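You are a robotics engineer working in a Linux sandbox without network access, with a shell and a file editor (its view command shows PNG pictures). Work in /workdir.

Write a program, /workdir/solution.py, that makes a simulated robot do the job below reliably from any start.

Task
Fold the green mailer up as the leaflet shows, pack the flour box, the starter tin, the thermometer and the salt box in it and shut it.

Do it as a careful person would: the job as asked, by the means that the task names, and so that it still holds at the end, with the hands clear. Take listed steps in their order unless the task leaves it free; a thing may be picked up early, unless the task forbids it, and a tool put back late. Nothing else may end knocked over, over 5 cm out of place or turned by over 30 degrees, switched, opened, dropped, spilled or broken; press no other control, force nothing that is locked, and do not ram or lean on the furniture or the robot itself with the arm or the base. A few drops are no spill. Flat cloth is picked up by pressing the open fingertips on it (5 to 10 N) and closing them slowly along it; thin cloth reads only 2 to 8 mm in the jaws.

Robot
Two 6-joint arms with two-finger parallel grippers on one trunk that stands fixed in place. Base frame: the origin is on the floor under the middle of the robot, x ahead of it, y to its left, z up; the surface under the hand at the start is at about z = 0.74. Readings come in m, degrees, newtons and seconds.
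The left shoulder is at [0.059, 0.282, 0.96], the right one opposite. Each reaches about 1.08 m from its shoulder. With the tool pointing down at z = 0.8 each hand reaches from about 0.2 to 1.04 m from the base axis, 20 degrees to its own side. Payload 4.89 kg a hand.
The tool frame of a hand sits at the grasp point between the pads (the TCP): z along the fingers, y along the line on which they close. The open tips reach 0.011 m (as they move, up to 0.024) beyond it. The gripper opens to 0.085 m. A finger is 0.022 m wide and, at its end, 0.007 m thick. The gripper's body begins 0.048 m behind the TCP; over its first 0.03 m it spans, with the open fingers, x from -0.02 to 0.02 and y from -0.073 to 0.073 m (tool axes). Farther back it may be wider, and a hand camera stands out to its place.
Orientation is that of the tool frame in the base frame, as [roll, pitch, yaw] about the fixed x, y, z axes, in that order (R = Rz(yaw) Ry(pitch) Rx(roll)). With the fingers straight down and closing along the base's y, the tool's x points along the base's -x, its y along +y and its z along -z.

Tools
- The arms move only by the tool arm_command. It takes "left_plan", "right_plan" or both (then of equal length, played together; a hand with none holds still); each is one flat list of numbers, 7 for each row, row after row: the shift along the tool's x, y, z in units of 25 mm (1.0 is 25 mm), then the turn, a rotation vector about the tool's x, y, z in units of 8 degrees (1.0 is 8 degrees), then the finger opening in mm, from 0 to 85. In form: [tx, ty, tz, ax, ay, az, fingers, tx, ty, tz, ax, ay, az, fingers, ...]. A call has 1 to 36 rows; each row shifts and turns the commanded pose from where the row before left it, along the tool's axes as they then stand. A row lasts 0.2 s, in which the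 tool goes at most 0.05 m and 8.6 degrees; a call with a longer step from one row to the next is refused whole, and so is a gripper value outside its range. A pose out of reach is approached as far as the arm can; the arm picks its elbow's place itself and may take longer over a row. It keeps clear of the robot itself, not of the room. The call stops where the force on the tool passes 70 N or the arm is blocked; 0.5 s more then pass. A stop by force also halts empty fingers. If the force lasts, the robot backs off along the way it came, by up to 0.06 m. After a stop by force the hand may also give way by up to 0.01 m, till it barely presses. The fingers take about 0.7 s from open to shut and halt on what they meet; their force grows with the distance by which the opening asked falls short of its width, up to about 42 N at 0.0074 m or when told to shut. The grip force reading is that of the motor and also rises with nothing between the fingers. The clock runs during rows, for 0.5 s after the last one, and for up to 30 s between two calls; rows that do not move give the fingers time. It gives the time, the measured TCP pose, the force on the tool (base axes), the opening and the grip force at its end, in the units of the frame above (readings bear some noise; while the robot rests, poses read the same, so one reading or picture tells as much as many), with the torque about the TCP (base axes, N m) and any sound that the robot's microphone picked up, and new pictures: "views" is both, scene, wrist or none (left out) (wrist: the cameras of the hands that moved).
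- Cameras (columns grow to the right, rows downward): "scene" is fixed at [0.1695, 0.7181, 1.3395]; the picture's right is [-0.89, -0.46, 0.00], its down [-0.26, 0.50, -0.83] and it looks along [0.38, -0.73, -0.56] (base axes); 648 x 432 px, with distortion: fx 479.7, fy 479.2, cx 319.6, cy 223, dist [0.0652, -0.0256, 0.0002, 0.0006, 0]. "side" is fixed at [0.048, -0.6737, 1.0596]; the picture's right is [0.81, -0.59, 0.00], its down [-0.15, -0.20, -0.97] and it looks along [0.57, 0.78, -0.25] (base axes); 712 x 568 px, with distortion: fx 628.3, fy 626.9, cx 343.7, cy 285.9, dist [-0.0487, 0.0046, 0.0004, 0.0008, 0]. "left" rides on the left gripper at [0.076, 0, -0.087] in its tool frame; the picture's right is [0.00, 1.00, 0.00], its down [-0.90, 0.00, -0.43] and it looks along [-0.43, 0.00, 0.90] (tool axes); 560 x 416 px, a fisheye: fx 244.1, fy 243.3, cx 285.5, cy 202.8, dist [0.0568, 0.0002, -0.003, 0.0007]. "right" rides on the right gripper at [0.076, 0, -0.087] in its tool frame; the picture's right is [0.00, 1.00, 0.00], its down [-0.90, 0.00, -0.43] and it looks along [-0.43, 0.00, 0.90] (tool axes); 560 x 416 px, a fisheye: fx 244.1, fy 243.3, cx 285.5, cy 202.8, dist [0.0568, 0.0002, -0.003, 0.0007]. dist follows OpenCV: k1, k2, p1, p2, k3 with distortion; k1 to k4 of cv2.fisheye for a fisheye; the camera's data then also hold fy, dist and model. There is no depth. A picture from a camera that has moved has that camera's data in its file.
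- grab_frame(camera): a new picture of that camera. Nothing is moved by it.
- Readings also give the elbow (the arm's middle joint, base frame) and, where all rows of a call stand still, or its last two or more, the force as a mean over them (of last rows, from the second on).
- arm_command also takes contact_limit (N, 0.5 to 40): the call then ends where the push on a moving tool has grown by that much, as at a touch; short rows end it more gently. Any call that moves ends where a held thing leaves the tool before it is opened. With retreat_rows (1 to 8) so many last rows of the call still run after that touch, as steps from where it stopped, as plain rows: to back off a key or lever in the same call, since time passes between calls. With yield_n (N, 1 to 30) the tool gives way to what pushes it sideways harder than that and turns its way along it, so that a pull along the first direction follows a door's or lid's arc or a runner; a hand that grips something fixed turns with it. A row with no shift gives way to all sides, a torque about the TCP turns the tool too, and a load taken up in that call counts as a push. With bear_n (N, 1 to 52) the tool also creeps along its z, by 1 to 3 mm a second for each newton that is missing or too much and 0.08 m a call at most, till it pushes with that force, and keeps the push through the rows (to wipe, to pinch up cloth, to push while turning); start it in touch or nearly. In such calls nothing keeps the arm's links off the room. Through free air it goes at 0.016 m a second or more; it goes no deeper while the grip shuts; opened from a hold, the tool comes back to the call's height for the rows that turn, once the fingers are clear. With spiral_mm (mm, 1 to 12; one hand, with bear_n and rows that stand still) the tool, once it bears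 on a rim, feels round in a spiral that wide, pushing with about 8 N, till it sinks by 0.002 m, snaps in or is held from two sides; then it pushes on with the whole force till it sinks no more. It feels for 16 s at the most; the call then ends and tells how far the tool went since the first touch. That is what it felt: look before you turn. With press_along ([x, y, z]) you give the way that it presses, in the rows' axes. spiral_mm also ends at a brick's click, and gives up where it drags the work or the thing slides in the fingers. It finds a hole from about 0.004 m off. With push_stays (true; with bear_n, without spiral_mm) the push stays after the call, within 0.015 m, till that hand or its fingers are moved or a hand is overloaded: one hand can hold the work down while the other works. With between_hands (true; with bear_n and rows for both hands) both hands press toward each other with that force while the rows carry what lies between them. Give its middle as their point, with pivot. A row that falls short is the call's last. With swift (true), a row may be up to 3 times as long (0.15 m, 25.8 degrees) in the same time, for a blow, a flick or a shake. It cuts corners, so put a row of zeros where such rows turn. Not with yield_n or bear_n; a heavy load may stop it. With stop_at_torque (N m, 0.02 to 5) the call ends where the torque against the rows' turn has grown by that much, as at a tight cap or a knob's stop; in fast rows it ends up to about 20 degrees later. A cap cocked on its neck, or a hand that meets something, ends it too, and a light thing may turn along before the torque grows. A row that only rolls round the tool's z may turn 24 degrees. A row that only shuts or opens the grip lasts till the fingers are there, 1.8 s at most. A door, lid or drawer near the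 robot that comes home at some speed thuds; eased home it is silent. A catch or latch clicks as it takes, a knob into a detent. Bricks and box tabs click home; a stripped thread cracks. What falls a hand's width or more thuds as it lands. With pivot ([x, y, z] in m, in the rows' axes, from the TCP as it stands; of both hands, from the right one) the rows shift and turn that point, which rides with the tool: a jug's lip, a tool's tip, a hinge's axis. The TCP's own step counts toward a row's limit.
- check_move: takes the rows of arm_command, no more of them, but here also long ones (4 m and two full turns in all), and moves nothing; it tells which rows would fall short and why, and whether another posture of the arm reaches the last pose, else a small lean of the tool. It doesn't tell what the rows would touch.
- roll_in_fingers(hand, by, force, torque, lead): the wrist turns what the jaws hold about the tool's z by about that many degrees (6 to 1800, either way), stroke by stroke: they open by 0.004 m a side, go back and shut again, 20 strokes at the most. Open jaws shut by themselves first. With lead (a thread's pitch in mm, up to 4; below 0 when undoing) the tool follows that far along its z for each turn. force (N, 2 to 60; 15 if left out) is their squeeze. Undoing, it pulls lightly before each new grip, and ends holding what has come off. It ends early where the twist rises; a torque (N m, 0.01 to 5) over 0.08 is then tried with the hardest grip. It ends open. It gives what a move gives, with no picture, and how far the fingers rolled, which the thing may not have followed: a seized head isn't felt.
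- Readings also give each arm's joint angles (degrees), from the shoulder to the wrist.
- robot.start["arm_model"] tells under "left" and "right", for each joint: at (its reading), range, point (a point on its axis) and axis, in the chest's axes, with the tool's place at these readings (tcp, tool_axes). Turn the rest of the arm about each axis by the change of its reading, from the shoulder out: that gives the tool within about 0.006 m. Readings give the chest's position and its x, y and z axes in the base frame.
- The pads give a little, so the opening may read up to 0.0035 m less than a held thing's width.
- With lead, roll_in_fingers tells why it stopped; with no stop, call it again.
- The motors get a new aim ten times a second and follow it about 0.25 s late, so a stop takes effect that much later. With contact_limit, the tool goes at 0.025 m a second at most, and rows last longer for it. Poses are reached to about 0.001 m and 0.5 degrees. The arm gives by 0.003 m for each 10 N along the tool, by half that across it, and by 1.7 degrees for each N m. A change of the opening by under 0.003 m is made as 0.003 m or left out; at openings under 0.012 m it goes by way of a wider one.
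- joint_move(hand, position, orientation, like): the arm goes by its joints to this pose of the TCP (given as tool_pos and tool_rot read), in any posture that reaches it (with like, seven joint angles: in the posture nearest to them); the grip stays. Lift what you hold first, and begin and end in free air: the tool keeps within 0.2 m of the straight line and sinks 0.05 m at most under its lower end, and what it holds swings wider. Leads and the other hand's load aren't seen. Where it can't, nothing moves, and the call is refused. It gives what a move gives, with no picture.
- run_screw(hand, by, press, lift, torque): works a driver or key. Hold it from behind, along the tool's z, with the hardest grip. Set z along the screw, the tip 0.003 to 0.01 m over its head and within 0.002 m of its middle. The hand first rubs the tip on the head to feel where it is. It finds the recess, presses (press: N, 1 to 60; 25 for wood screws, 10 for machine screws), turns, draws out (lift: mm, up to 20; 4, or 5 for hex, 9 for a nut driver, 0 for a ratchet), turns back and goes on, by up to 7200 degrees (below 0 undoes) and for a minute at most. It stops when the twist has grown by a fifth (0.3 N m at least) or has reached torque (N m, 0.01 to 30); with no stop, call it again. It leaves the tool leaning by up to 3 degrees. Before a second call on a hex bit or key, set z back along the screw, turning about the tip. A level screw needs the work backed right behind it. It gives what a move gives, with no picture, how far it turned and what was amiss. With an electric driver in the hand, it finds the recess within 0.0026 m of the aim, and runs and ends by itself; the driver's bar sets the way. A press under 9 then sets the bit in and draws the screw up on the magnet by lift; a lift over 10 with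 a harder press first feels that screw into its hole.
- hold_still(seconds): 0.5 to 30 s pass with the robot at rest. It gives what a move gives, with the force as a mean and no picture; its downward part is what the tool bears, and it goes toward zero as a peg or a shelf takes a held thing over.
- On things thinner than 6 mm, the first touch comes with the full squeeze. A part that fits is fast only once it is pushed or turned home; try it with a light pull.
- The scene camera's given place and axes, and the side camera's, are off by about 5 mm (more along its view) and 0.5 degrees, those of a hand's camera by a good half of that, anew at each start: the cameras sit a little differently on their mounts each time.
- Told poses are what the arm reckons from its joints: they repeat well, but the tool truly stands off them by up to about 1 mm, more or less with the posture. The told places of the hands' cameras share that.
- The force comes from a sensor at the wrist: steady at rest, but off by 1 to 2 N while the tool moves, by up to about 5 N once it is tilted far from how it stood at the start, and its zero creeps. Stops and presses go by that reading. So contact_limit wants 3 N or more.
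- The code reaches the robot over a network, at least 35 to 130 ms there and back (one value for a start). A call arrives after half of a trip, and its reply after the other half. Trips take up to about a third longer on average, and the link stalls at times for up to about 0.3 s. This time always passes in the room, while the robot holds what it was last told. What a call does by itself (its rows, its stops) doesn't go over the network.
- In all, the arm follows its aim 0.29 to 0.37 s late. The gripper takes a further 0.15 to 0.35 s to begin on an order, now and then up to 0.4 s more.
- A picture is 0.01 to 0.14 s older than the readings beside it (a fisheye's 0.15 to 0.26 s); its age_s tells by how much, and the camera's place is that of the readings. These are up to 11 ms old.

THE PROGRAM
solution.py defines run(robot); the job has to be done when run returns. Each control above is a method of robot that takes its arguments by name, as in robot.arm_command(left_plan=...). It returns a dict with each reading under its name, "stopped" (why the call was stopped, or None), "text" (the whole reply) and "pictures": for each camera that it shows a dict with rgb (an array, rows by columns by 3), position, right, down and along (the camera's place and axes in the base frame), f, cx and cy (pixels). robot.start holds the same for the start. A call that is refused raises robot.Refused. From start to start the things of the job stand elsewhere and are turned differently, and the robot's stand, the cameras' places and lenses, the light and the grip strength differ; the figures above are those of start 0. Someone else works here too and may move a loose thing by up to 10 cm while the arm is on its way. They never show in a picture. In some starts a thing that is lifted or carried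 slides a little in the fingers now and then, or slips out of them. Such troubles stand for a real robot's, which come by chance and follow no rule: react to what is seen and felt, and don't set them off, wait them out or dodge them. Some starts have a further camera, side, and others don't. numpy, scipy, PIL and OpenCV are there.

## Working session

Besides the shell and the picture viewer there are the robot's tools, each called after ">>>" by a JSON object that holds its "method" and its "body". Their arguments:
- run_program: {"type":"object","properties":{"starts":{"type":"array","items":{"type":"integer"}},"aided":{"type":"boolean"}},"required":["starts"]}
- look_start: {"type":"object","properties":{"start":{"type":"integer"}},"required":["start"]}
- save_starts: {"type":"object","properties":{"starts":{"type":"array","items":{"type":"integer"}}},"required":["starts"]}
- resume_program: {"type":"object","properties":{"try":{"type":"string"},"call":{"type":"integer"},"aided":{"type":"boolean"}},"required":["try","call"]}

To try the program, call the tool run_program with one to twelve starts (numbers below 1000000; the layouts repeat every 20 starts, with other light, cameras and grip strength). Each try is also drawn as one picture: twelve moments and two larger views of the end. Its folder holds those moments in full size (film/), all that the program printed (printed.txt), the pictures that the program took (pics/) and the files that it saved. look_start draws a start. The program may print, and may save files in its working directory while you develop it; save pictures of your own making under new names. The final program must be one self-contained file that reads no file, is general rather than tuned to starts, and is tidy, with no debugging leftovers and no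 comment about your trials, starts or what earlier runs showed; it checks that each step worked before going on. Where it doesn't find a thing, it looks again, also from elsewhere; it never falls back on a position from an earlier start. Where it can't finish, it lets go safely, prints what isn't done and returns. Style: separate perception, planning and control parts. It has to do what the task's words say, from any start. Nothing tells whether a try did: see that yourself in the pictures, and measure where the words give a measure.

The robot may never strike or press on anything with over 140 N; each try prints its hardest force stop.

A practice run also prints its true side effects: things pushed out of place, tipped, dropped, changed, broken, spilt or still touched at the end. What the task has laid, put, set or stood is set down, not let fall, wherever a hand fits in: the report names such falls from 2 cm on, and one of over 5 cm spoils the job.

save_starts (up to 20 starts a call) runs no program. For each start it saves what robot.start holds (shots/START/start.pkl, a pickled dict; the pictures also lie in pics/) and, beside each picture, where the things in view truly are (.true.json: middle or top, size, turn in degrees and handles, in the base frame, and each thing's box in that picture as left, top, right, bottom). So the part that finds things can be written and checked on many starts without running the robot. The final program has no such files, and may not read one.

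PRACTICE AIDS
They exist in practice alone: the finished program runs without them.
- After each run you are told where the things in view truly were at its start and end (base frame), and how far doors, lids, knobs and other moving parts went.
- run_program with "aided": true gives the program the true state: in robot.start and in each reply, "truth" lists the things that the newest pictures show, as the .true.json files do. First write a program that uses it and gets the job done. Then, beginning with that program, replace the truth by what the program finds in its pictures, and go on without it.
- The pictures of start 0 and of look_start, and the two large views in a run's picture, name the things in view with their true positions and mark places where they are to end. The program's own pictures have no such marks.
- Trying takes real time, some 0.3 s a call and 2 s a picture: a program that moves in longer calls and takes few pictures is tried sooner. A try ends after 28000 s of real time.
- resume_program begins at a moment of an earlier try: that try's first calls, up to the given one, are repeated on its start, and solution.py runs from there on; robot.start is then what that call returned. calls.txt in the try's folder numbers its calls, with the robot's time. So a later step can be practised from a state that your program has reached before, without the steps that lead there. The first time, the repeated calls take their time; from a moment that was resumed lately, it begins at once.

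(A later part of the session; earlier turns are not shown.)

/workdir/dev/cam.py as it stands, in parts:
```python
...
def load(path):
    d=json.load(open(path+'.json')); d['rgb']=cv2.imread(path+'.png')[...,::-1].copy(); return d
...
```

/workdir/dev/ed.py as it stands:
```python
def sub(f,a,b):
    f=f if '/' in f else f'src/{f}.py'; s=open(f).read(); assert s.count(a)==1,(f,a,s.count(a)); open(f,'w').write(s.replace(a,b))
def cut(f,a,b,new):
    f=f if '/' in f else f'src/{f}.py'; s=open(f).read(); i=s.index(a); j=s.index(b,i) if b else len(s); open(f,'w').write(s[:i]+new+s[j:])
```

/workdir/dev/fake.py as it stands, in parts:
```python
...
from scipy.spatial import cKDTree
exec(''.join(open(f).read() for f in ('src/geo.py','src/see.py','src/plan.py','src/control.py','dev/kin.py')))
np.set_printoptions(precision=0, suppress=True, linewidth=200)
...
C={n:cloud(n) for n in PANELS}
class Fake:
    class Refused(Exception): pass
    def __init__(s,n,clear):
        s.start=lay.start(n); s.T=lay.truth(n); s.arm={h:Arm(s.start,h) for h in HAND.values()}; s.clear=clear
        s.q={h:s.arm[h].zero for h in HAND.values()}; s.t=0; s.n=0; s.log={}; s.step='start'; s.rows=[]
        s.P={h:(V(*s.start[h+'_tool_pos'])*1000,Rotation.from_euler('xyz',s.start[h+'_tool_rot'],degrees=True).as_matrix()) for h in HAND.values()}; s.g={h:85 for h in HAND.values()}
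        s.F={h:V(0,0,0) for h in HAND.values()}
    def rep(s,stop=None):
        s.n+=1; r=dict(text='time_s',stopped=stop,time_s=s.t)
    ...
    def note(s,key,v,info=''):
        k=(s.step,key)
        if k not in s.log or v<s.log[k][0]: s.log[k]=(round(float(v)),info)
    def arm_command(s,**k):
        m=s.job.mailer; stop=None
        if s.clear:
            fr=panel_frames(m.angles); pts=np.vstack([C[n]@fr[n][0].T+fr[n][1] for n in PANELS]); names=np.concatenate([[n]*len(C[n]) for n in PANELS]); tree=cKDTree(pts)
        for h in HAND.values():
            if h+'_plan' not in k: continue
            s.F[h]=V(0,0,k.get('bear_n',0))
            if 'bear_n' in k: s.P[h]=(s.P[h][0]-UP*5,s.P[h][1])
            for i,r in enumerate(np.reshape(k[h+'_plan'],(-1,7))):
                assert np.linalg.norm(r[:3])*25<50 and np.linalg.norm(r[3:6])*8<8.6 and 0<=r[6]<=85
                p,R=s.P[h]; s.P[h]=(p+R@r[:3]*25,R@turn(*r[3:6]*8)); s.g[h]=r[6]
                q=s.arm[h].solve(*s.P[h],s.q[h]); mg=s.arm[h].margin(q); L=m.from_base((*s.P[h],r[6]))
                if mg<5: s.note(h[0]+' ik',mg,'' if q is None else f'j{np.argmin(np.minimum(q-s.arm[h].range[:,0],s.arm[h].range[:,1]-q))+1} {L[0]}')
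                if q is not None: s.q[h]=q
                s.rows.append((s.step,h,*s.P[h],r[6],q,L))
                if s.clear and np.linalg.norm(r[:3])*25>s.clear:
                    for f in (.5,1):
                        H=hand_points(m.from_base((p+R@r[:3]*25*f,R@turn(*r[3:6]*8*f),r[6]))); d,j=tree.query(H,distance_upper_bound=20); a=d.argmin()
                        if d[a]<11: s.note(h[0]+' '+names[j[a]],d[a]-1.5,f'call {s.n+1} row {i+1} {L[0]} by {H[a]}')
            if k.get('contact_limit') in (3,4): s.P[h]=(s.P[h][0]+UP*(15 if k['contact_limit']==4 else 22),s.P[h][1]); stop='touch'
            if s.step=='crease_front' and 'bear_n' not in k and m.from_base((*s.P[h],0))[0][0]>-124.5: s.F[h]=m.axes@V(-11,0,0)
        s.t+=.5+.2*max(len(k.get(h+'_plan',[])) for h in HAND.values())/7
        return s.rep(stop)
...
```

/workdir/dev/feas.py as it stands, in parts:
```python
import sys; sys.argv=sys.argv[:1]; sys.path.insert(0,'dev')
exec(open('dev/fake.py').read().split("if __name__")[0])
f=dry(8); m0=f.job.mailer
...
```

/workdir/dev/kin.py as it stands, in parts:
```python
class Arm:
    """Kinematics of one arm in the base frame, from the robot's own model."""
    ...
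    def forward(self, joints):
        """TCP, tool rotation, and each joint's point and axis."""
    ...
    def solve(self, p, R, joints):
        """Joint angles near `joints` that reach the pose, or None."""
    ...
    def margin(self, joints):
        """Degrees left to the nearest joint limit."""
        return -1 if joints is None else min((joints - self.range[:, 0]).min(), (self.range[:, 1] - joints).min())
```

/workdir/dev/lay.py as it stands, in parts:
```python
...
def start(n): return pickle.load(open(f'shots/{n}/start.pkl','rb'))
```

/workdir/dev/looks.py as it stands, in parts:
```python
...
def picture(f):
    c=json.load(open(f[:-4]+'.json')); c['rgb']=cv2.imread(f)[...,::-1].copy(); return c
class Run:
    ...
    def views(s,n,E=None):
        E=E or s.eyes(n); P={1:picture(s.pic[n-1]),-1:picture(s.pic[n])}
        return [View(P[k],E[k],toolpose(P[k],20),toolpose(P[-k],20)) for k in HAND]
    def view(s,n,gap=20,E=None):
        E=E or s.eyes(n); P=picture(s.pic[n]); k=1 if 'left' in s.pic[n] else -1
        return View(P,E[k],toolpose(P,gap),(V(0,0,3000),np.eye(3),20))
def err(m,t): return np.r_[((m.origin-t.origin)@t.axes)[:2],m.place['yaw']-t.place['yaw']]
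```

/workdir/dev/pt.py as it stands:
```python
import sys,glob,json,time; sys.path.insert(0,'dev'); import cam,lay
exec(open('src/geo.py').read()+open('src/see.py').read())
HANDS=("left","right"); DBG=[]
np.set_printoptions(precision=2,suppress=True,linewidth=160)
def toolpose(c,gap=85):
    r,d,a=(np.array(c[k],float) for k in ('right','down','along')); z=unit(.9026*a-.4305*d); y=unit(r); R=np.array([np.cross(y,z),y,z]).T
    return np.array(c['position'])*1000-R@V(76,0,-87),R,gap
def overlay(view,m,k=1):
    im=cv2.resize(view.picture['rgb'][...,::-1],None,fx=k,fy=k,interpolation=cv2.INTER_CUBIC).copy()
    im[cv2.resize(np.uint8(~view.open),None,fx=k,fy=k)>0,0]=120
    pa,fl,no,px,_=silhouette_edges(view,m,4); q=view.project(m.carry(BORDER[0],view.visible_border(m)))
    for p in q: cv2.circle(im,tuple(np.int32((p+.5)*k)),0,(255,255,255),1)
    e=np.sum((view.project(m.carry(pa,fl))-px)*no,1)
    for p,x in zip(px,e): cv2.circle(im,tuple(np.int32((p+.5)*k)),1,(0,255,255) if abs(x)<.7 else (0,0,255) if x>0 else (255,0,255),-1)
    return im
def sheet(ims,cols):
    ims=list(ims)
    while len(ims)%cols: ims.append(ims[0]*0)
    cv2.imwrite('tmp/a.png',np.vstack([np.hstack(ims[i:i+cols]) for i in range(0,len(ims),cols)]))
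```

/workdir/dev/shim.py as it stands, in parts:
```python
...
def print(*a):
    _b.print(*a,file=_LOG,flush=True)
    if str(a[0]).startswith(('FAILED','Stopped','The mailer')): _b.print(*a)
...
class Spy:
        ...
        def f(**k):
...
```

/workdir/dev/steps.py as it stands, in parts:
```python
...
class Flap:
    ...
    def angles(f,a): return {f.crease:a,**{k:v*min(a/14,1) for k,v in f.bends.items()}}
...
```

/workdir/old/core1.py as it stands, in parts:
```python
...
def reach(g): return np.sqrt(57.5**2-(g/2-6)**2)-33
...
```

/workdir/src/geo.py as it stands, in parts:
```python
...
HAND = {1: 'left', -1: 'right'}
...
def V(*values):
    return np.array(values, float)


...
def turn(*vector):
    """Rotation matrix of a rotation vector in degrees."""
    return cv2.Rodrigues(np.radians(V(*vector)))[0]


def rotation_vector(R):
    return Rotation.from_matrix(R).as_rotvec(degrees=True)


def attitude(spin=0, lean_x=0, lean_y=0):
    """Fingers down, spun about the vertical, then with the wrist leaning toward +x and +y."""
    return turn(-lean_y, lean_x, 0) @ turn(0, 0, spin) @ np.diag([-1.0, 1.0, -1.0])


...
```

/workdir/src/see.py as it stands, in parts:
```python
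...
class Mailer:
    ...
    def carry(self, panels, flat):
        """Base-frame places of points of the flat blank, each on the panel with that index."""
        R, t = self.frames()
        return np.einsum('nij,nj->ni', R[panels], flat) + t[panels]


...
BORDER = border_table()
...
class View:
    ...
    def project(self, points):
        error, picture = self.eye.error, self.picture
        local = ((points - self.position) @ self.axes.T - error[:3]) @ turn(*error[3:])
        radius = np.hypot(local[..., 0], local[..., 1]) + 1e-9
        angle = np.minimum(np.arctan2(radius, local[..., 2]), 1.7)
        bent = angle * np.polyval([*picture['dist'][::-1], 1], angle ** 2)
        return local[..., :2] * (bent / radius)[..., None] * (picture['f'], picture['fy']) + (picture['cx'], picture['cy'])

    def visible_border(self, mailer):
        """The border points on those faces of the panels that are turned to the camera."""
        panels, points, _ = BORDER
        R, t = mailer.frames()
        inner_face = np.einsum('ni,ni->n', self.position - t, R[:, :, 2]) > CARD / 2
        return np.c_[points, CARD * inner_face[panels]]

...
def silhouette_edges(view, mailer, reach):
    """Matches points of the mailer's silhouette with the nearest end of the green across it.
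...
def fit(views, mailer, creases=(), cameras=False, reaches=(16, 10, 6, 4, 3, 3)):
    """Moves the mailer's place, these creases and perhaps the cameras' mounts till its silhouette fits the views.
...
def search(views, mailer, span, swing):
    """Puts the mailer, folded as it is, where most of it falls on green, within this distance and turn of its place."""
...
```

View /workdir/runs/041_start12/film.png

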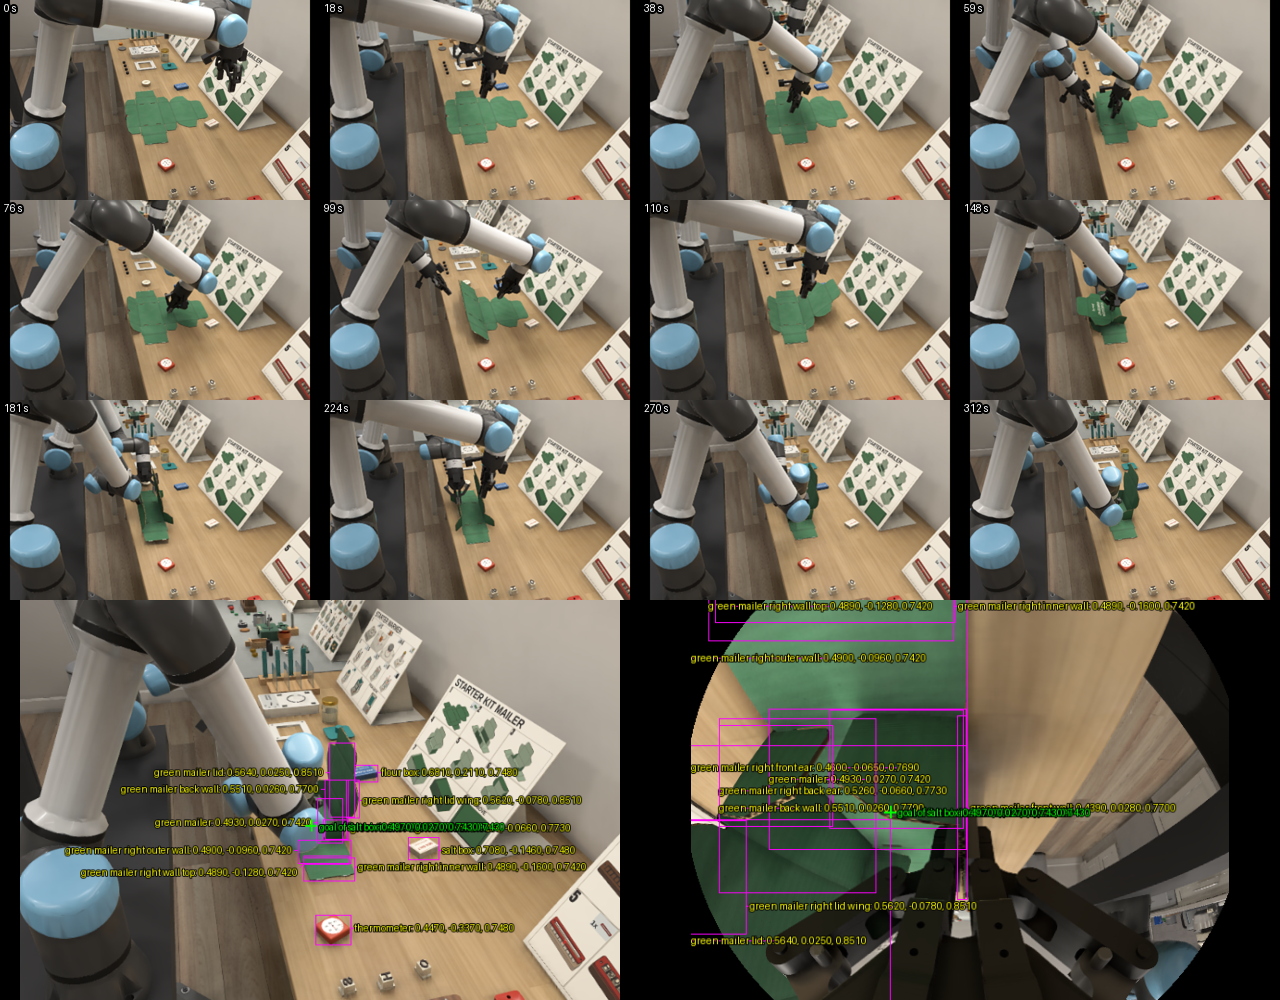

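```bash
cd /workdir && cat src/geo.py > solution.py && cat >> solution.py <<'E'
import json
def run(robot):
    rng=np.random.default_rng(1); out=[]; s=robot.start
    for i in range(1400):
        side=1 if i%2 else -1; h=HAND[side]
        p=V(*s[h+'_tool_pos'])*1000; R=Rotation.from_euler('xyz',s[h+'_tool_rot'],degrees=True).as_matrix()
        q=V(rng.uniform(230,480),side*rng.uniform(-60,460),rng.uniform(760,1000))
        Q=turn(0,0,rng.uniform(-40,40))@attitude(0 if rng.random()<.7 else -90*side,rng.uniform(-42,15),side*rng.uniform(-10,55))
        t=robot.check_move(**{h+'_plan':[*map(float,(q-p)@R/25),*map(float,rotation_vector(R.T@Q)/8),20]})['text']
        out.append((side,q.tolist(),Q.tolist(),t))
    json.dump(out,open('reach.json','w'))
E
```

```text
(no output)
```

>>> {"method": "run_program", "body": {"starts": [12], "aided": true}}

```text
start 12: the program ran to its end; ended at 81 s after 1400 calls; force stops 0; side effects: none; picture: runs/042_start12/film.png
truly, at the start (base frame, m): green mailer middle [0.458, 0.007, 0.741], turned -94.0 degrees; flour box middle [0.681, 0.211, 0.748], turned -172.0 degrees; green mailer inside top [0.462, 0.006, 0.743], turned -94.0 degrees; starter tin middle [0.499, 0.291, 0.749], turned 22.0 degrees; thermometer middle [0.447, -0.337, 0.748], turned -156.0 degrees; salt box middle [0.708, -0.146, 0.748], turned -160.0 degrees; green mailer left inner wall middle [0.472, 0.193, 0.741], turned to 0.0 degrees (shut 90.0, open 0.0); green mailer left back ear middle [0.548, 0.114, 0.741], turned to 0.0 degrees (shut 90.0, open 0.0); green mailer left wall top middle [0.469, 0.161, 0.741], turned to 0.0 degrees (shut 90.0, open 0.0); green mailer right lid wing middle [0.615, -0.108, 0.741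], turned to 0.0 degrees (shut 90.0, open 0.0); green mailer left lid wing middle [0.63, 0.097, 0.741], turned to 0.0 degrees (shut 90.0, open 0.0); green mailer left outer wall middle [0.467, 0.129, 0.741], turned to -0.0 degrees (shut 90.0, open 0.0); letter o block middle [0.572, -0.465, 0.753], turned -170.0 degrees; green mailer right back ear middle [0.531, -0.113, 0.741], turned to 0.0 degrees (shut 90.0, open 0.0); warmer lid middle [0.687, 0.48, 0.755], turned -90.0 degrees; green mailer right inner wall middle [0.444, -0.179, 0.741], turned to 0.0 degrees (shut 90.0, open 0.0)
truly, at the end (base frame, m): green mailer middle [0.458, 0.007, 0.741], turned -94.0 degrees; flour box middle [0.681, 0.211, 0.748], turned -172.0 degrees; green mailer inside top [0.462, 0.006, 0.743], turned -94.0 degrees; starter tin middle [0.499, 0.291, 0.749], turned 22.0 degrees; thermometer middle [0.447, -0.337, 0.748], turned -156.0 degrees; salt box middle [0.708, -0.146, 0.748], turned -160.0 degrees; green mailer left inner wall middle [0.472, 0.193, 0.741], turned to 0.0 degrees (shut 90.0, open 0.0); green mailer left back ear middle [0.548, 0.114, 0.741], turned to 0.0 degrees (shut 90.0, open 0.0); green mailer left wall top middle [0.469, 0.161, 0.741], turned to 0.0 degrees (shut 90.0, open 0.0); green mailer right lid wing middle [0.615, -0.108, 0.741], turned to 0.0 degrees (shut 90.0, open 0.0); green mailer left lid wing middle [0.63, 0.097, 0.741], turned to 0.0 degrees (shut 90.0, open 0.0); green mailer left outer wall middle [0.467, 0.129, 0.741], turned to -0.0 degrees (shut 90.0, open 0.0); letter o block middle [0.572, -0.465, 0.753], turned -170.0 degrees; green mailer right back ear middle [0.531, -0.113, 0.741], turned to 0.0 degrees (shut 90.0, open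 0.0); warmer lid middle [0.687, 0.48, 0.755], turned -90.0 degrees; green mailer right inner wall middle [0.444, -0.179, 0.741], turned to 0.0 degrees (shut 90.0, open 0.0)
truly, parts that move: green mailer left inner wall turns from 90 (shut) to 0 (open) degrees: 0 at the start, 0 to 0 on the way, 0 at the end; green mailer left back ear turns from 90 (shut) to 0 (open) degrees: 0 at the start, 0 to 0 on the way, 0 at the end; green mailer left wall top turns from 90 (shut) to 0 (open) degrees: 0 at the start, 0 to 0 on the way, 0 at the end; green mailer right lid wing turns from 90 (shut) to 0 (open) degrees: 0 at the start, 0 to 0 on the way, 0 at the end; green mailer left lid wing turns from 90 (shut) to 0 (open) degrees: 0 at the start, 0 to 0 on the way, 0 at the end; green mailer left outer wall turns from 90 (shut) to 0 (open) degrees: -0 at the start, -0 to -0 on the way, -0 at the end; green mailer right back ear turns from 90 (shut) to 0 (open) degrees: 0 at the start, 0 to 0 on the way, 0 at the end; green mailer right inner wall turns from 90 (shut) to 0 (open) degrees: 0 at the start, 0 to 0 on the way, 0 at the end
```

```bash
cd /workdir && ./mk dev; cat > dev/body.py <<'E'
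import sys,json,re,collections,pickle; sys.path.insert(0,'dev'); import lay
exec(open('src/geo.py').read()+open('dev/kin.py').read())
D=json.load(open('runs/042_start12/reach.json')); s=lay.start(12); A={k:Arm(s,h) for k,h in HAND.items()}
print(collections.Counter(re.sub(r'-?[\d.]+','#',t)[:150] for *_,t in D).most_common(8))
X=[]
for side,q,Q,t in D:
    a=A[side]; j=a.solve(V(*q),np.array(Q),a.zero)
    if j is None: continue
    m=re.search(r'short by ([\d.]+) m',t)
    X.append((side,V(*q),np.array(Q),j,a.forward(j)[2],'body' in t,'short' in t,float(m[1])*1000 if m else 0,a.margin(j)))
pickle.dump(X,open('tmp/body.pkl','wb')); print(len(X))
E
python3 dev/body.py
```

```text
[('every row is in reach', 1052), ("right hand would fall short: row # (row #: the arm would meet the robot's body; short by # m and # degrees; no clear posture reaches the last pose fro", 141), ("left hand would fall short: row # (row #: the arm would meet the robot's body; short by # m and # degrees; no clear posture reaches the last pose from", 127), ("right hand would fall short: row # (row #: the arm would meet the robot's body; short by # m and # degrees; another posture of the arm reaches the las", 39), ("left hand would fall short: row # (row #: the arm would meet the robot's body; short by # m and # degrees; another posture of the arm reaches the last", 31), ('right hand would fall short: row # (row #: joint # at its end (# is at the shoulder); short by # m and # degrees; no clear posture reaches the last po', 3), ('right hand would fall short: row # (row #: joint # at its end (# is at the shoulder); short by # m and # degrees; another posture of the arm reaches t', 3), ('left hand would fall short: row # (row #: joint # at its end (# is at the shoulder); short by # m and # degrees; another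 posture of the arm reaches th', 3)]
1344
```

```bash
cd /workdir && cat > dev/body2.py <<'E'
import pickle
exec(open('src/geo.py').read())
from scipy.optimize import minimize
np.set_printoptions(precision=1,suppress=True,linewidth=170)
X=pickle.load(open('tmp/body.pkl','rb'))
side=np.array([x[0] for x in X]); P=np.array([x[1] for x in X]); R=np.array([x[2] for x in X]); J=np.array([x[3] for x in X]); L=np.array([x[4] for x in X]); bad=np.array([x[5] for x in X]); short=np.array([x[7] for x in X])
def best(f,name,m=None):
    m=np.ones(len(f),bool) if m is None else m; f=f[m]; b=bad[m]; res=[]
    for sg in (1,-1):
        o=np.argsort(sg*f); e=np.cumsum(~b[o])+(b.sum()-np.cumsum(b[o])); i=e.argmin(); res.append((e[i],sg,f[o][i]))
    print(name,min(res),'of',b.sum())
for k in range(6): best(J[:,k],f'j{k+1}'); best(J[:,k]*side,f'sj{k+1}')
for name,pt in (('tcp',P),('j5',L[:,4]),('j6',L[:,5]),('j4',L[:,3]),('elbow',L[:,2]),('cam',P+R@V(76,0,-87))):
    best(pt[:,0],name+' x'); best(np.hypot(pt[:,0]-60,pt[:,1]-side*420),name+' r')
print(np.c_[P*np.c_[side**2,side,side**2],J,short][bad][np.argsort(-P[bad,0])[:25]])
E
python3 dev/body2.py
```

```text
j1 (np.int64(241), 1, np.float64(-60.94830874309273)) of 283
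sj1 (np.int64(263), 1, np.float64(-62.558121420430005)) of 283
j2 (np.int64(224), 1, np.float64(-44.72358070509876)) of 283
sj2 (np.int64(231), -1, np.float64(43.017280501034676)) of 283
j3 (np.int64(81), -1, np.float64(159.29763662263187)) of 283
sj3 (np.int64(170), 1, np.float64(-159.29763662263187)) of 283
j4 (np.int64(238), 1, np.float64(76.42073044720087)) of 283
sj4 (np.int64(257), -1, np.float64(228.22265723041357)) of 283
j5 (np.int64(282), 1, np.float64(28.575623806518472)) of 283
sj5 (np.int64(284), -1, np.float64(129.63961514138597)) of 283
j6 (np.int64(280), 1, np.float64(-167.10983422485177)) of 283
sj6 (np.int64(279), 1, np.float64(-167.9328886894969)) of 283
tcp x (np.int64(258), 1, np.float64(251.09979017739258)) of 283
tcp r (np.int64(232), 1, np.float64(261.37014420242804)) of 283
j5 x (np.int64(264), 1, np.float64(119.10673469022599)) of 283
j5 r (np.int64(119), 1, np.float64(191.91599720746314)) of 283
j6 x (np.int64(245), 1, np.float64(256.2545031005024)) of 283
j6 r (np.int64(156), 1, np.float64(276.77185286776773)) of 283
j4 x (np.int64(137), 1, np.float64(144.8751283897443)) of 283
j4 r (np.int64(118), 1, np.float64(137.4025951136326)) of 283
elbow x (np.int64(252), -1, np.float64(359.1857670013303)) of 283
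elbow r (np.int64(186), -1, np.float64(313.36000351264715)) of 283
cam x (np.int64(255), 1, np.float64(186.73783832254963)) of 283
cam r (np.int64(217), 1, np.float64(197.41135448869838)) of 283
[[ 476.6  404.   860.2  -20.9   25.6  160.7  232.7   83.    21.8    3. ]
 [ 467.3  273.2  876.4  -24.2   16.1  161.3  207.8   46.5   -7.7    9. ]
 [ 464.5  390.6  821.1  -24.    30.1  161.7  230.1   76.3  -29.3   13. ]
 [ 453.5  388.2  810.7  -26.9   17.7  160.1  204.2   72.5    2.5    6. ]
 [ 447.4  327.9  862.   -13.3   17.   163.1  221.5   79.4  -25.3   17. ]
 [ 444.9  292.   833.2  -37.6   71.8  166.8  272.4   33.5   -2.5   56. ]
 [ 443.9  424.5  822.1  -27.1   34.7  164.6  239.8   81.3    9.8   32. ]
 [ 438.4  252.6  822.9   -9.2   31.6  161.9  230.6   67.7  -10.3   14. ]
 [ 429.1  284.3  832.4  -30.4   23.1  166.7  208.    45.4  -15.5   34. ]
 [ 428.9  277.4  997.7  -38.6  -39.5  161.6  142.2   30.9   -8.3   13. ]
 [ 427.3  390.4  832.5  -55.1    2.   159.8  144.5   40.5  -28.6    6. ]
 [ 423.7  377.6  765.8  -44.2   35.4  165.6  208.9   51.8  -73.4   51. ]
 [ 422.6  434.2  814.3  -61.4   68.5  175.5  260.4   42.9  -27.2   78. ]
 [ 422.2  213.3  795.8   -1.    59.4  159.4  267.8   70.9   44.9   27. ]
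 [ 420.7  267.2  991.1  -22.2  -28.9  165.5  184.7   53.6   30.5   19. ]
 [ 416.8  433.8  847.9  -53.2   -8.3  166.4  170.5   53.8 -117.2   44. ]
 [ 416.5  427.4  845.2  -14.    11.1  161.   205.   103.1  -73.4    9. ]
 [ 414.2  158.7  885.9   -6.2   25.4  162.1  228.2   47.3  -62.6   21. ]
 [ 414.   343.7  793.1  -53.1  120.5  169.   316.7   36.4 -101.4   87. ]
 [ 411.5  383.8  822.5  -60.9   29.7  175.6  203.5   38.1  -30.2   69. ]
 [ 409.8  340.8  786.2  -50.4  120.3  165.6  321.9   39.9    2.6  103. ]
 [ 408.8  257.9  863.2  -39.4    4.   166.8  159.    28.6  -43.5   36. ]
 [ 405.   351.8  834.4  -51.3   -5.1  166.1  151.9   42.8 -134.6   53. ]
 [ 403.   339.2  820.3  -21.8    7.5  165.5  196.9   73.7 -126.5   31. ]
 [ 402.4  208.6  760.3   -1.9   75.5  157.4  282.7   68.6   31.4   55. ]]
```

```bash
cd /workdir && cat >> dev/body2.py <<'E'
m=J[:,2]<158.5
print('--- rest')
for k in range(6): best(J[:,k],f'j{k+1}',m)
def seg(pt,a,b):
    d=b-a; s=np.clip(((pt-a)*d).sum(1)/(d*d).sum(1),0,1); return np.linalg.norm(pt-a-d*s[:,None],axis=1)
base=np.c_[np.full(len(P),60),side*420,np.full(len(P),960)]; off=L[:,1]-base
F={}
for name,pt in (('tcp',P),('j5',L[:,4]),('j6',L[:,5]),('j4',L[:,3]),('cam',P+R@V(76,0,-87)),('j6b',L[:,5]-R[:,:,2]*100)):
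    F[name+' col']=seg(pt,base-(0,0,400),base+(0,0,30)); F[name+' sh']=seg(pt,base,L[:,1]); F[name+' up']=seg(pt,L[:,1],L[:,2]+off)
    F[name+' x']=pt[:,0]
for k,v in F.items(): best(v,k,m)
print(np.c_[P*np.c_[side**2,side,side**2],J[:,1:5],short,F['j5 up'],F['j4 up'],F['j4 col']][bad&m&(short<12)][:30])
E
python3 dev/body2.py | sed -n '/--- rest/,$p' | sed 's/np.int64//; s/np.float64//' | awk 'NR==1 || /\[/ || ($3+0<0) || /\(\(([0-9]|[1-4][0-9])\)/'
```

```text
--- rest
j2 ((46), 1, (-56.958249428905724)) of 74
j3 ((75), -1, (158.37550363468966)) of 74
j4 ((47), 1, (74.48645844770223)) of 74
j5 ((75), -1, (129.8253641929533)) of 74
tcp sh ((35), 1, (143.31090503959848)) of 74
tcp up ((33), 1, (143.31090503959848)) of 74
j6 col ((31), 1, (229.30943498168836)) of 74
j6 sh ((26), 1, (186.90422398479163)) of 74
j6 up ((25), 1, (186.90422398479163)) of 74
j4 x ((39), 1, (99.08450890636539)) of 74
cam col ((43), 1, (170.90800748176417)) of 74
cam sh ((36), 1, (118.43763698706343)) of 74
cam up ((37), 1, (104.30153923259003)) of 74
j6b col ((35), 1, (260.06957978036263)) of 74
j6b sh ((38), 1, (232.56929251741875)) of 74
[[325.1 317.2 916.9 -36.8 150.7  85.1  56.4   4.  192.  233.1 184.1]
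 [248.6 -24.1 781.6  40.6 148.3 230.   79.   10.  206.2 245.  216.3]
 [279.5 197.7 984.9 -57.5 148.8  65.5  44.    7.  203.4 242.7 193. ]
 [283.6 392.9 929.  -46.8 147.1  85.2  75.3   6.  213.2 251.  205.9]
 [281.6 458.2 920.1 -53.  153.7 109.7  90.7   9.  173.9 218.4 160.1]
 [355.7 290.  912.3 -37.9 156.1  95.   45.4   8.  159.  206.6 147.2]
 [315.5 362.6 862.8 -32.3 155.  110.5  71.    4.  165.9 212.  156.7]
 [279.7 369.4 891.2 -48.  156.4 114.8  90.5   7.  156.8 204.9 142.3]
 [356.5 377.7 987.4 -60.6 153.9 120.8  72.5   3.  172.5 217.3 157.8]
 [239.1   6.5 775.3  32.3 142.3 200.5 115.5  10.  240.  274.3 264.5]]
```

```bash
cd /workdir && python3 - <<'E'
exec(open('dev/ed.py').read())
sub('dev/fake.py',"                if q is not None: s.q[h]=q\n","""                if q is not None:
                    s.q[h]=q; b=body(s.arm[h],q,s.P[h][0])
                    if min(b)<25: s.note(h[0]+' body',min(b),f'{np.argmin(b)} {L[0]}')
""")
sub('dev/fake.py',"class Fake:","""def body(a,q,p):
    L=a.forward(q)[2]; A=L[1]; d=L[2]+L[1]-V(60,np.sign(a.tcp[1])*420,960)-A; t=np.clip((L[5]-A)@d/(d@d),0,1)
    return (158.8-q[2])*7,np.linalg.norm(L[5]-A-d*t)-192,p[0]-255
class Fake:""")
E
(python3 dev/fake.py 0 0 1 2 3 4 5 6 7 8 9 > tmp/f0.txt &  python3 dev/fake.py 0 10 11 12 13 14 15 16 17 18 19 > tmp/f1.txt; wait); cat tmp/f0.txt tmp/f1.txt | cut -c1-130
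```

```text
0 [0.557, -0.039] -22.0 (617,1,-0) t=586 calls=265
1 [0.541, -0.031] 35.0 (556,-11,6) t=589 calls=265
     pack flour box clear 77 yaw -115 at [ 86. 245.   0.]
2 [0.611, -0.046] 23.0 (596,-6,0) t=588 calls=265
3 [0.565, 0.069] -14.0 (595,29,-0) t=585 calls=265
4 [0.588, 0.01] 18.0 (603,10,0) t=586 calls=265
5 [0.472, -0.103] -30.0 (577,-83,-0) t=591 calls=265
     raise_wall front r body -19 0 [ -40. -235.  190.]
     raise_wall front r ik 2 j3 [ -40. -235.  190.]
6 [0.443, 0.016] 4.0 (548,36,4) t=584 calls=265
     raise_wall front l body 4 0 [-40. 235. 190.]
     fold_ears l body 24 0 [-120.  166.   63.]
     pack salt box clear 4 yaw 5 at [ 100. -195.    0.]
7 [0.63, -0.059] 33.0 (585,-19,0) t=585 calls=265
8 [0.596, 0.07] -4.0 (596,70,-4) t=570 calls=258
9 [0.635, 0.044] -17.0 (605,4,-3) t=586 calls=265
10 [0.537, -0.067] -8.0 (597,-7,-0) t=586 calls=265
11 [0.54, 0.008] 19.0 (600,8,0) t=589 calls=265
12 [0.458, 0.007] -4.0 (503,27,-0) t=586 calls=265
     fold_ears l body -8 0 [-120.  166.   63.]
     fold_ears l ik 4 j3 [-120.  172.   94.]
     pack flour box clear 13 yaw 8 at [178. 184.   0.]
13 [0.477, 0.023] -1.0 (582,3,-0) t=586 calls=265
     pack starter tin l body 8 0 [-208.  279.   26.]
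     pack salt box r body -24 0 [-210. -373.   28.]
     pack salt box r ik 2 j3 [-210. -373.   28.]
14 [0.577, 0.071] -10.0 (577,11,-0) t=585 calls=265
     pack salt box clear 23 yaw 3 at [ 136. -173.    0.]
15 [0.578, 0.039] -29.0 (593,39,-0) t=587 calls=265
16 [0.692, -0.007] -31.0 (662,-47,-10) t=586 calls=265
17 [0.584, -0.083] 34.0 (584,-3,6) t=590 calls=265
18 [0.577, -0.027] 42.0 (607,-7,0) t=586 calls=265
19 [0.503, 0.104] -12.0 (593,84,-0) t=587 calls=265
     crease_back l body 24 0 [-107.   57.  147.]
```

```bash
cd /workdir && W=75 ./lg 041_start8 | grep LOOK | tail -11 | cut -c1-75; cat > dev/shut.py <<'E'
exec(open('dev/looks.py').read())
ims=[]
def show(v,t,W=170,H=140,K=3):
    im=v.picture['rgb'][...,::-1].copy(); im[~v.open,0]=120
    px=v.project(t.carry(BORDER[0],v.visible_border(t))); c=np.int32((px.min(0)+px.max(0))/2); x0,y0=max(c[0]-W//2,0),max(c[1]-H//2,0)
    im=cv2.resize(np.pad(im,((0,200),(0,200),(0,0)))[y0:y0+H,x0:x0+W],None,fx=K,fy=K,interpolation=cv2.INTER_CUBIC)
    pa,fl,no,pix,_=silhouette_edges(v,t,6)
    for p in v.project(t.carry(pa,fl)): cv2.circle(im,tuple(np.int32((p-(x0,y0)+.5)*K)),1,(0,0,255),-1)
    for p in pix: cv2.circle(im,tuple(np.int32((p-(x0,y0)+.5)*K)),1,(0,255,255),-1)
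    return im
if __name__=='__main__':
  r=Run('041_start8'); S,m,t=r.looks[337]; print(err(m,t))
  for v in r.views(337): ims.append(show(v,t,220,220,2))
  ims.append(show(r.view(331),t,220,220,2))
  r=Run('041_start18'); S,m,t=r.looks[304]; print(err(m,t))
  for v in r.views(304): ims.append(show(v,t,220,220,2))
  ims.append(show(r.view(299),t,220,220,2))
  sheet(ims,3)
E
python3 dev/shut.py
```

```text
LOOK [176] t394 q [0.68] at 609.3 75.5 0.1 err [1.5 1. ] 0.4 | F=90/90 B=89
LOOK [200] t446 q [0.7] at 608.8 75.0 0.2 err [1.8 0. ] 0.2 | F=90/90 B=90 
LOOK [236] t491 q [0.72] at 608.5 74.4 0.1 err [ 1.5 -0.6] 0.1 | F=90/90 B=
LOOK [262] t521 q [0.71] at 608.9 74.6 0.1 err [ 1.9 -0.4] 0.1 | F=90 B=90 
LOOK [286] t550 q [0.65] at 608.9 75.0 0.2 err [1.9 0. ] 0.2 | F=90/90 B=90
LOOK [312] t582 q [0.66] at 608.9 74.4 0.1 err [ 1.9 -0.6] 0.1 | F=90 B=90 
LOOK [326] t630 q [0.48] at 612.1 75.3 0.2 err [4.1 0.9] 0.1 | F=90/90 B=90
LOOK [337] t649 q [0.56] at 614.1 75.0 -0.1 err [4.1 0.7] -0.2 | F=90/90 B=
LOOK [348] t669 q [0.61] at 616.0 75.7 0.1 err [4.  1.5] 0.1 | F=90/90 B=90
LOOK [359] t688 q [0.58] at 617.5 75.4 0.0 err [4.3 1. ] -0.2 | F=90/90 B=9
LOOK [370] t708 q [0.62] at 619.5 75.2 0.4 err [4.5 0.8] 0.3 | F=90/90 B=90
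[ 4.1   0.69 -0.2 ]
[ 0.51  2.7  -0.3 ]
```

View /workdir/tmp/a.png

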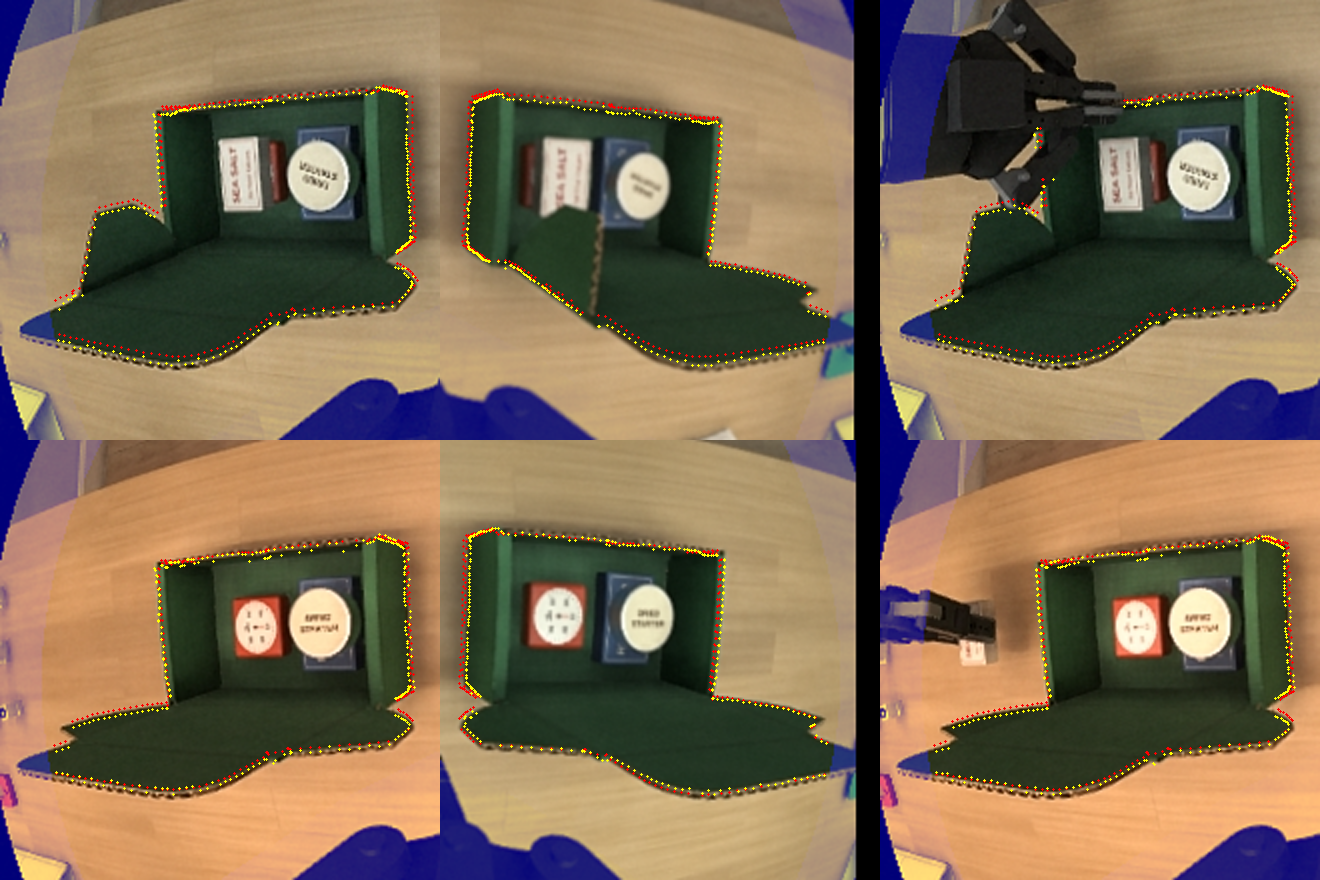

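```bash
cd /workdir && cat > dev/variants.py <<'E'
exec(open('dev/looks.py').read())
from collections import defaultdict
res=defaultdict(list)
for name in ('040_start6','040_start16','041_start7','041_start8','041_start10','041_start18'):
    r=Run(name); N=[n for n,(S,m,t) in r.looks.items() if m.angles['left outer']>80 and m.angles['right outer']>80]
    for n in N:
        S,m,t=r.looks[n]; vs=r.views(n); w=[k for k in ('left wing','right wing') if m.angles[k]>10]
        st='shut' if m.angles['lid']>60 else f'wings{len(w)}'
        if st=='wings0' and n!=N[1] and n!=N[3]: continue
        for key,loose in (('none',[]),('L',['lid']),('FL',['lid','front']),('FB',['front','back']),('BL',['back','lid'])):
            a=copy.deepcopy(m); a.angles.update(front=90,back=90)
            if st=='shut': a.angles.update(lid=90,tuck=90); loose=[k for k in loose if k!='lid']
            for _ in range(2): q=fit(vs,a,loose+w)
            res[st,key].append([*err(a,t),np.mean(q),a.angles['lid'],a.angles['front'],a.angles['back']])
for k in sorted(res): A=np.array(res[k]); print(k,len(A),'mean',A.mean(0),'sd',A.std(0)[:3])
E
python3 dev/variants.py
```

```text
('shut', 'BL') 11 mean [ 0.08  0.38 -0.07  0.81 90.   90.   90.8 ] sd [0.68 1.22 0.42]
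('shut', 'FB') 11 mean [-2.97  0.41 -0.05  0.78 90.   93.49 87.84] sd [0.5  1.06 0.43]
('shut', 'FL') 11 mean [-1.09  0.42 -0.07  0.78 90.   91.56 90.  ] sd [0.68 1.16 0.41]
('shut', 'L') 11 mean [-0.19  0.51 -0.09  0.83 90.   90.   90.  ] sd [0.64 1.01 0.45]
('shut', 'none') 11 mean [-0.19  0.51 -0.09  0.83 90.   90.   90.  ] sd [0.64 1.01 0.45]
('wings0', 'BL') 12 mean [ 0.7   0.59  0.11  0.8   2.45 90.   88.62] sd [1.28 1.11 0.33]
('wings0', 'FB') 12 mean [-0.    0.46  0.08  0.77  0.   91.26 90.09] sd [1.3  1.2  0.28]
('wings0', 'FL') 12 mean [ 0.3   0.5   0.07  0.77  0.28 90.93 90.  ] sd [1.2  1.2  0.28]
('wings0', 'L') 12 mean [ 1.05  0.55  0.06  0.78  0.6  90.   90.  ] sd [1.14 1.09 0.33]
('wings0', 'none') 12 mean [ 0.21  0.54  0.03  0.75  0.   90.   90.  ] sd [0.99 1.15 0.34]
('wings1', 'BL') 12 mean [ 1.53  0.87 -0.01  0.72 -1.11 90.   89.54] sd [1.22 0.98 0.16]
('wings1', 'FB') 12 mean [-1.06  0.46  0.03  0.75  0.   93.69 88.  ] sd [0.8  1.48 0.38]
('wings1', 'FL') 12 mean [-0.05  0.46  0.02  0.73 -2.4  92.61 90.  ] sd [0.89 1.44 0.39]
('wings1', 'L') 12 mean [ 1.63  0.82 -0.01  0.72 -1.72 90.   90.  ] sd [1.07 1.   0.16]
('wings1', 'none') 12 mean [ 3.04  0.8  -0.01  0.59  0.   90.   90.  ] sd [1.45 0.82 0.53]
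('wings2', 'BL') 5 mean [ 0.57  0.6  -0.07  0.81 -2.82 90.   90.47] sd [1.39 0.85 0.29]
('wings2', 'FB') 5 mean [-1.79  0.67 -0.04  0.81  0.   93.35 87.79] sd [0.41 0.96 0.34]
('wings2', 'FL') 5 mean [-0.94  0.7  -0.02  0.81 -2.79 92.43 90.  ] sd [0.28 0.98 0.27]
('wings2', 'L') 5 mean [ 0.38  0.68 -0.09  0.79 -2.25 90.   90.  ] sd [1.03 0.92 0.33]
('wings2', 'none') 5 mean [ 1.39  0.68 -0.19  0.61  0.   90.   90.  ] sd [1.26 1.   0.35]
```

```bash
cd /workdir && ./lg 041_start7 | grep -A7 "pack thermo" | cut -c1-120; ./lg 041_start8 | grep -A8 "pack flour"| cut -c1-120; ./lg 041_start5 26 58 | cut -c1-130
```

```text
DO [258] pack thermometer
   sight thermometer span 260: None true (array([ 107.7, -270.1,    8.1]), 84, 0)
   sight thermometer span 260: (array([ 105. , -272.2]), 83) true (array([ 107.7, -270.1,    8.1]), 84, 0)
   sight thermometer span 25: (array([ 104.2, -271.3]), 84) true (array([ 107.7, -270.1,    8.1]), 84, 0)
   sight thermometer span 8: None true (array([  49.1, -256.4,    8.1]), 83, 0)
   sight thermometer span 260: (array([  47.1, -258.7]), 173) true (array([  49.1, -256.4,    8.1]), 83, 0)
   sight thermometer span 25: (array([  45.6, -257.9]), 83) true (array([  49.1, -256.4,    8.1]), 83, 0)
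   sight thermometer span 8: (array([  45.6, -257.8]), 173) true (array([  49.1, -256.4,    8.1]), 83, 0)
DO [200] pack flour box
   sight flour box span 260: (array([ 34.6, 302.9]), 34) true (array([ 36.4, 303.8,   8. ]), 33, 0)
   sight flour box span 25: (array([ 37. , 302.8]), 33) true (array([ 36.4, 303.8,   8. ]), 33, 0)
   sight flour box span 8: None true (array([ 42.1, 224.8,   8. ]), 32, 0)
   sight flour box span 260: (array([ 42.6, 223.2]), 32) true (array([ 42.1, 224.8,   8. ]), 32, 0)
   sight flour box span 25: (array([ 41.1, 224.7]), 33) true (array([ 42.1, 224.8,   8. ]), 32, 0)
   sight flour box span 8: (array([ 40.6, 224.5]), 32) true (array([ 42.1, 224.8,   8. ]), 32, 0)
LOOK [236] t491 q [0.72] at 608.5 74.4 0.1 err [ 1.5 -0.6] 0.1 | F=90/90 B=90/89 lfe=90/90 lbe=90/90 lo=90/90 lt=90/88 l
DO [236] pack starter tin
[26] r [ 5.2  0.3 48.3] F[-0.6  0.7  1.3] g85.3
[27] r [ 5.6  0.1 23.8] F[-0.9  0.4  0.4] g85.3
[28] r [ 5.2  0.5 15. ] F[-7.4 -5.5 33.1] g85.6
[31] l [-133.9    1.5   30. ] F[ 0.6 -0.4  0. ] g49.9
[32] l [-133.8    1.4   22. ] F[ 0.7 -0.3 -0.3] g49.9
[34] l [-123.5    1.4   22.2] F[-5.5  0.3  0.5] g49.9
[35] l [-122.6    1.8   22. ] F[-9.6  1.4  1.3] g49.9
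[36] l [-122.4    1.9   22. ] F[-9.9  0.8  1.9] g49.9
[37] l [-121.4   -4.    25.8] F[-8.2 -0.6  0.5] g49.9
[38] l [-85.6   0.5  59.3] F[ 0.7 -0.3  0.3] g49.9
[39] l [-133.6   40.6  135.3] F[ 0.7 -0.2 -0.1] g49.9
[40] r [ 5.8  0.1 15.7] F[-0.   0.4  4.4] g85.6
[41] r [ 41.7  -0.  105.2] F[-0.7  0.4  0.6] g85.3
[42] l [-60.9 217.  249.6] F[ 0.2  0.6 -0.3] g20.0 r [  31.6 -216.5  238.4] F[-0.4 -0.  -0.1] g19.7
LOOK [45] t72 q [0.96] at 473.0 -102.7 -30.9 err [-0.4 -0.1] -0.6 | F=0/4
DO [45] crease_front
[46] r [ 6.3  0.9 47.7] F[-0.8  0.3  0.4] g85.3
[47] r [ 6.   0.8 22.1] F[-0.2  0.1  0.2] g85.3
[48] r [ 6.5  0.6 15. ] F[-7.2 -6.1 35.1] g85.6
[51] l [-134.8    1.7   30.4] F[ 0.4 -0.2 -0.2] g49.9
[52] l [-135.2    1.5   21.8] F[ 0.8 -0.1 -0.2] g49.9
[54] l [-124.     2.1   21.5] F[-4.7  0.7  0.3] g49.9
[55] l [-122.9    2.5   21.8] F[-8.   0.8  0.7] g49.9
[56] l [-122.4    2.6   21.4] F[-8.9  0.4  1.5] g49.9
[57] l [-122.     2.4   21.2] F[-11.3   2.7   3. ] g50.5
[58] l [-120.1   -3.2   24.9] F[-6.4  1.7 -1. ] g49.6
```

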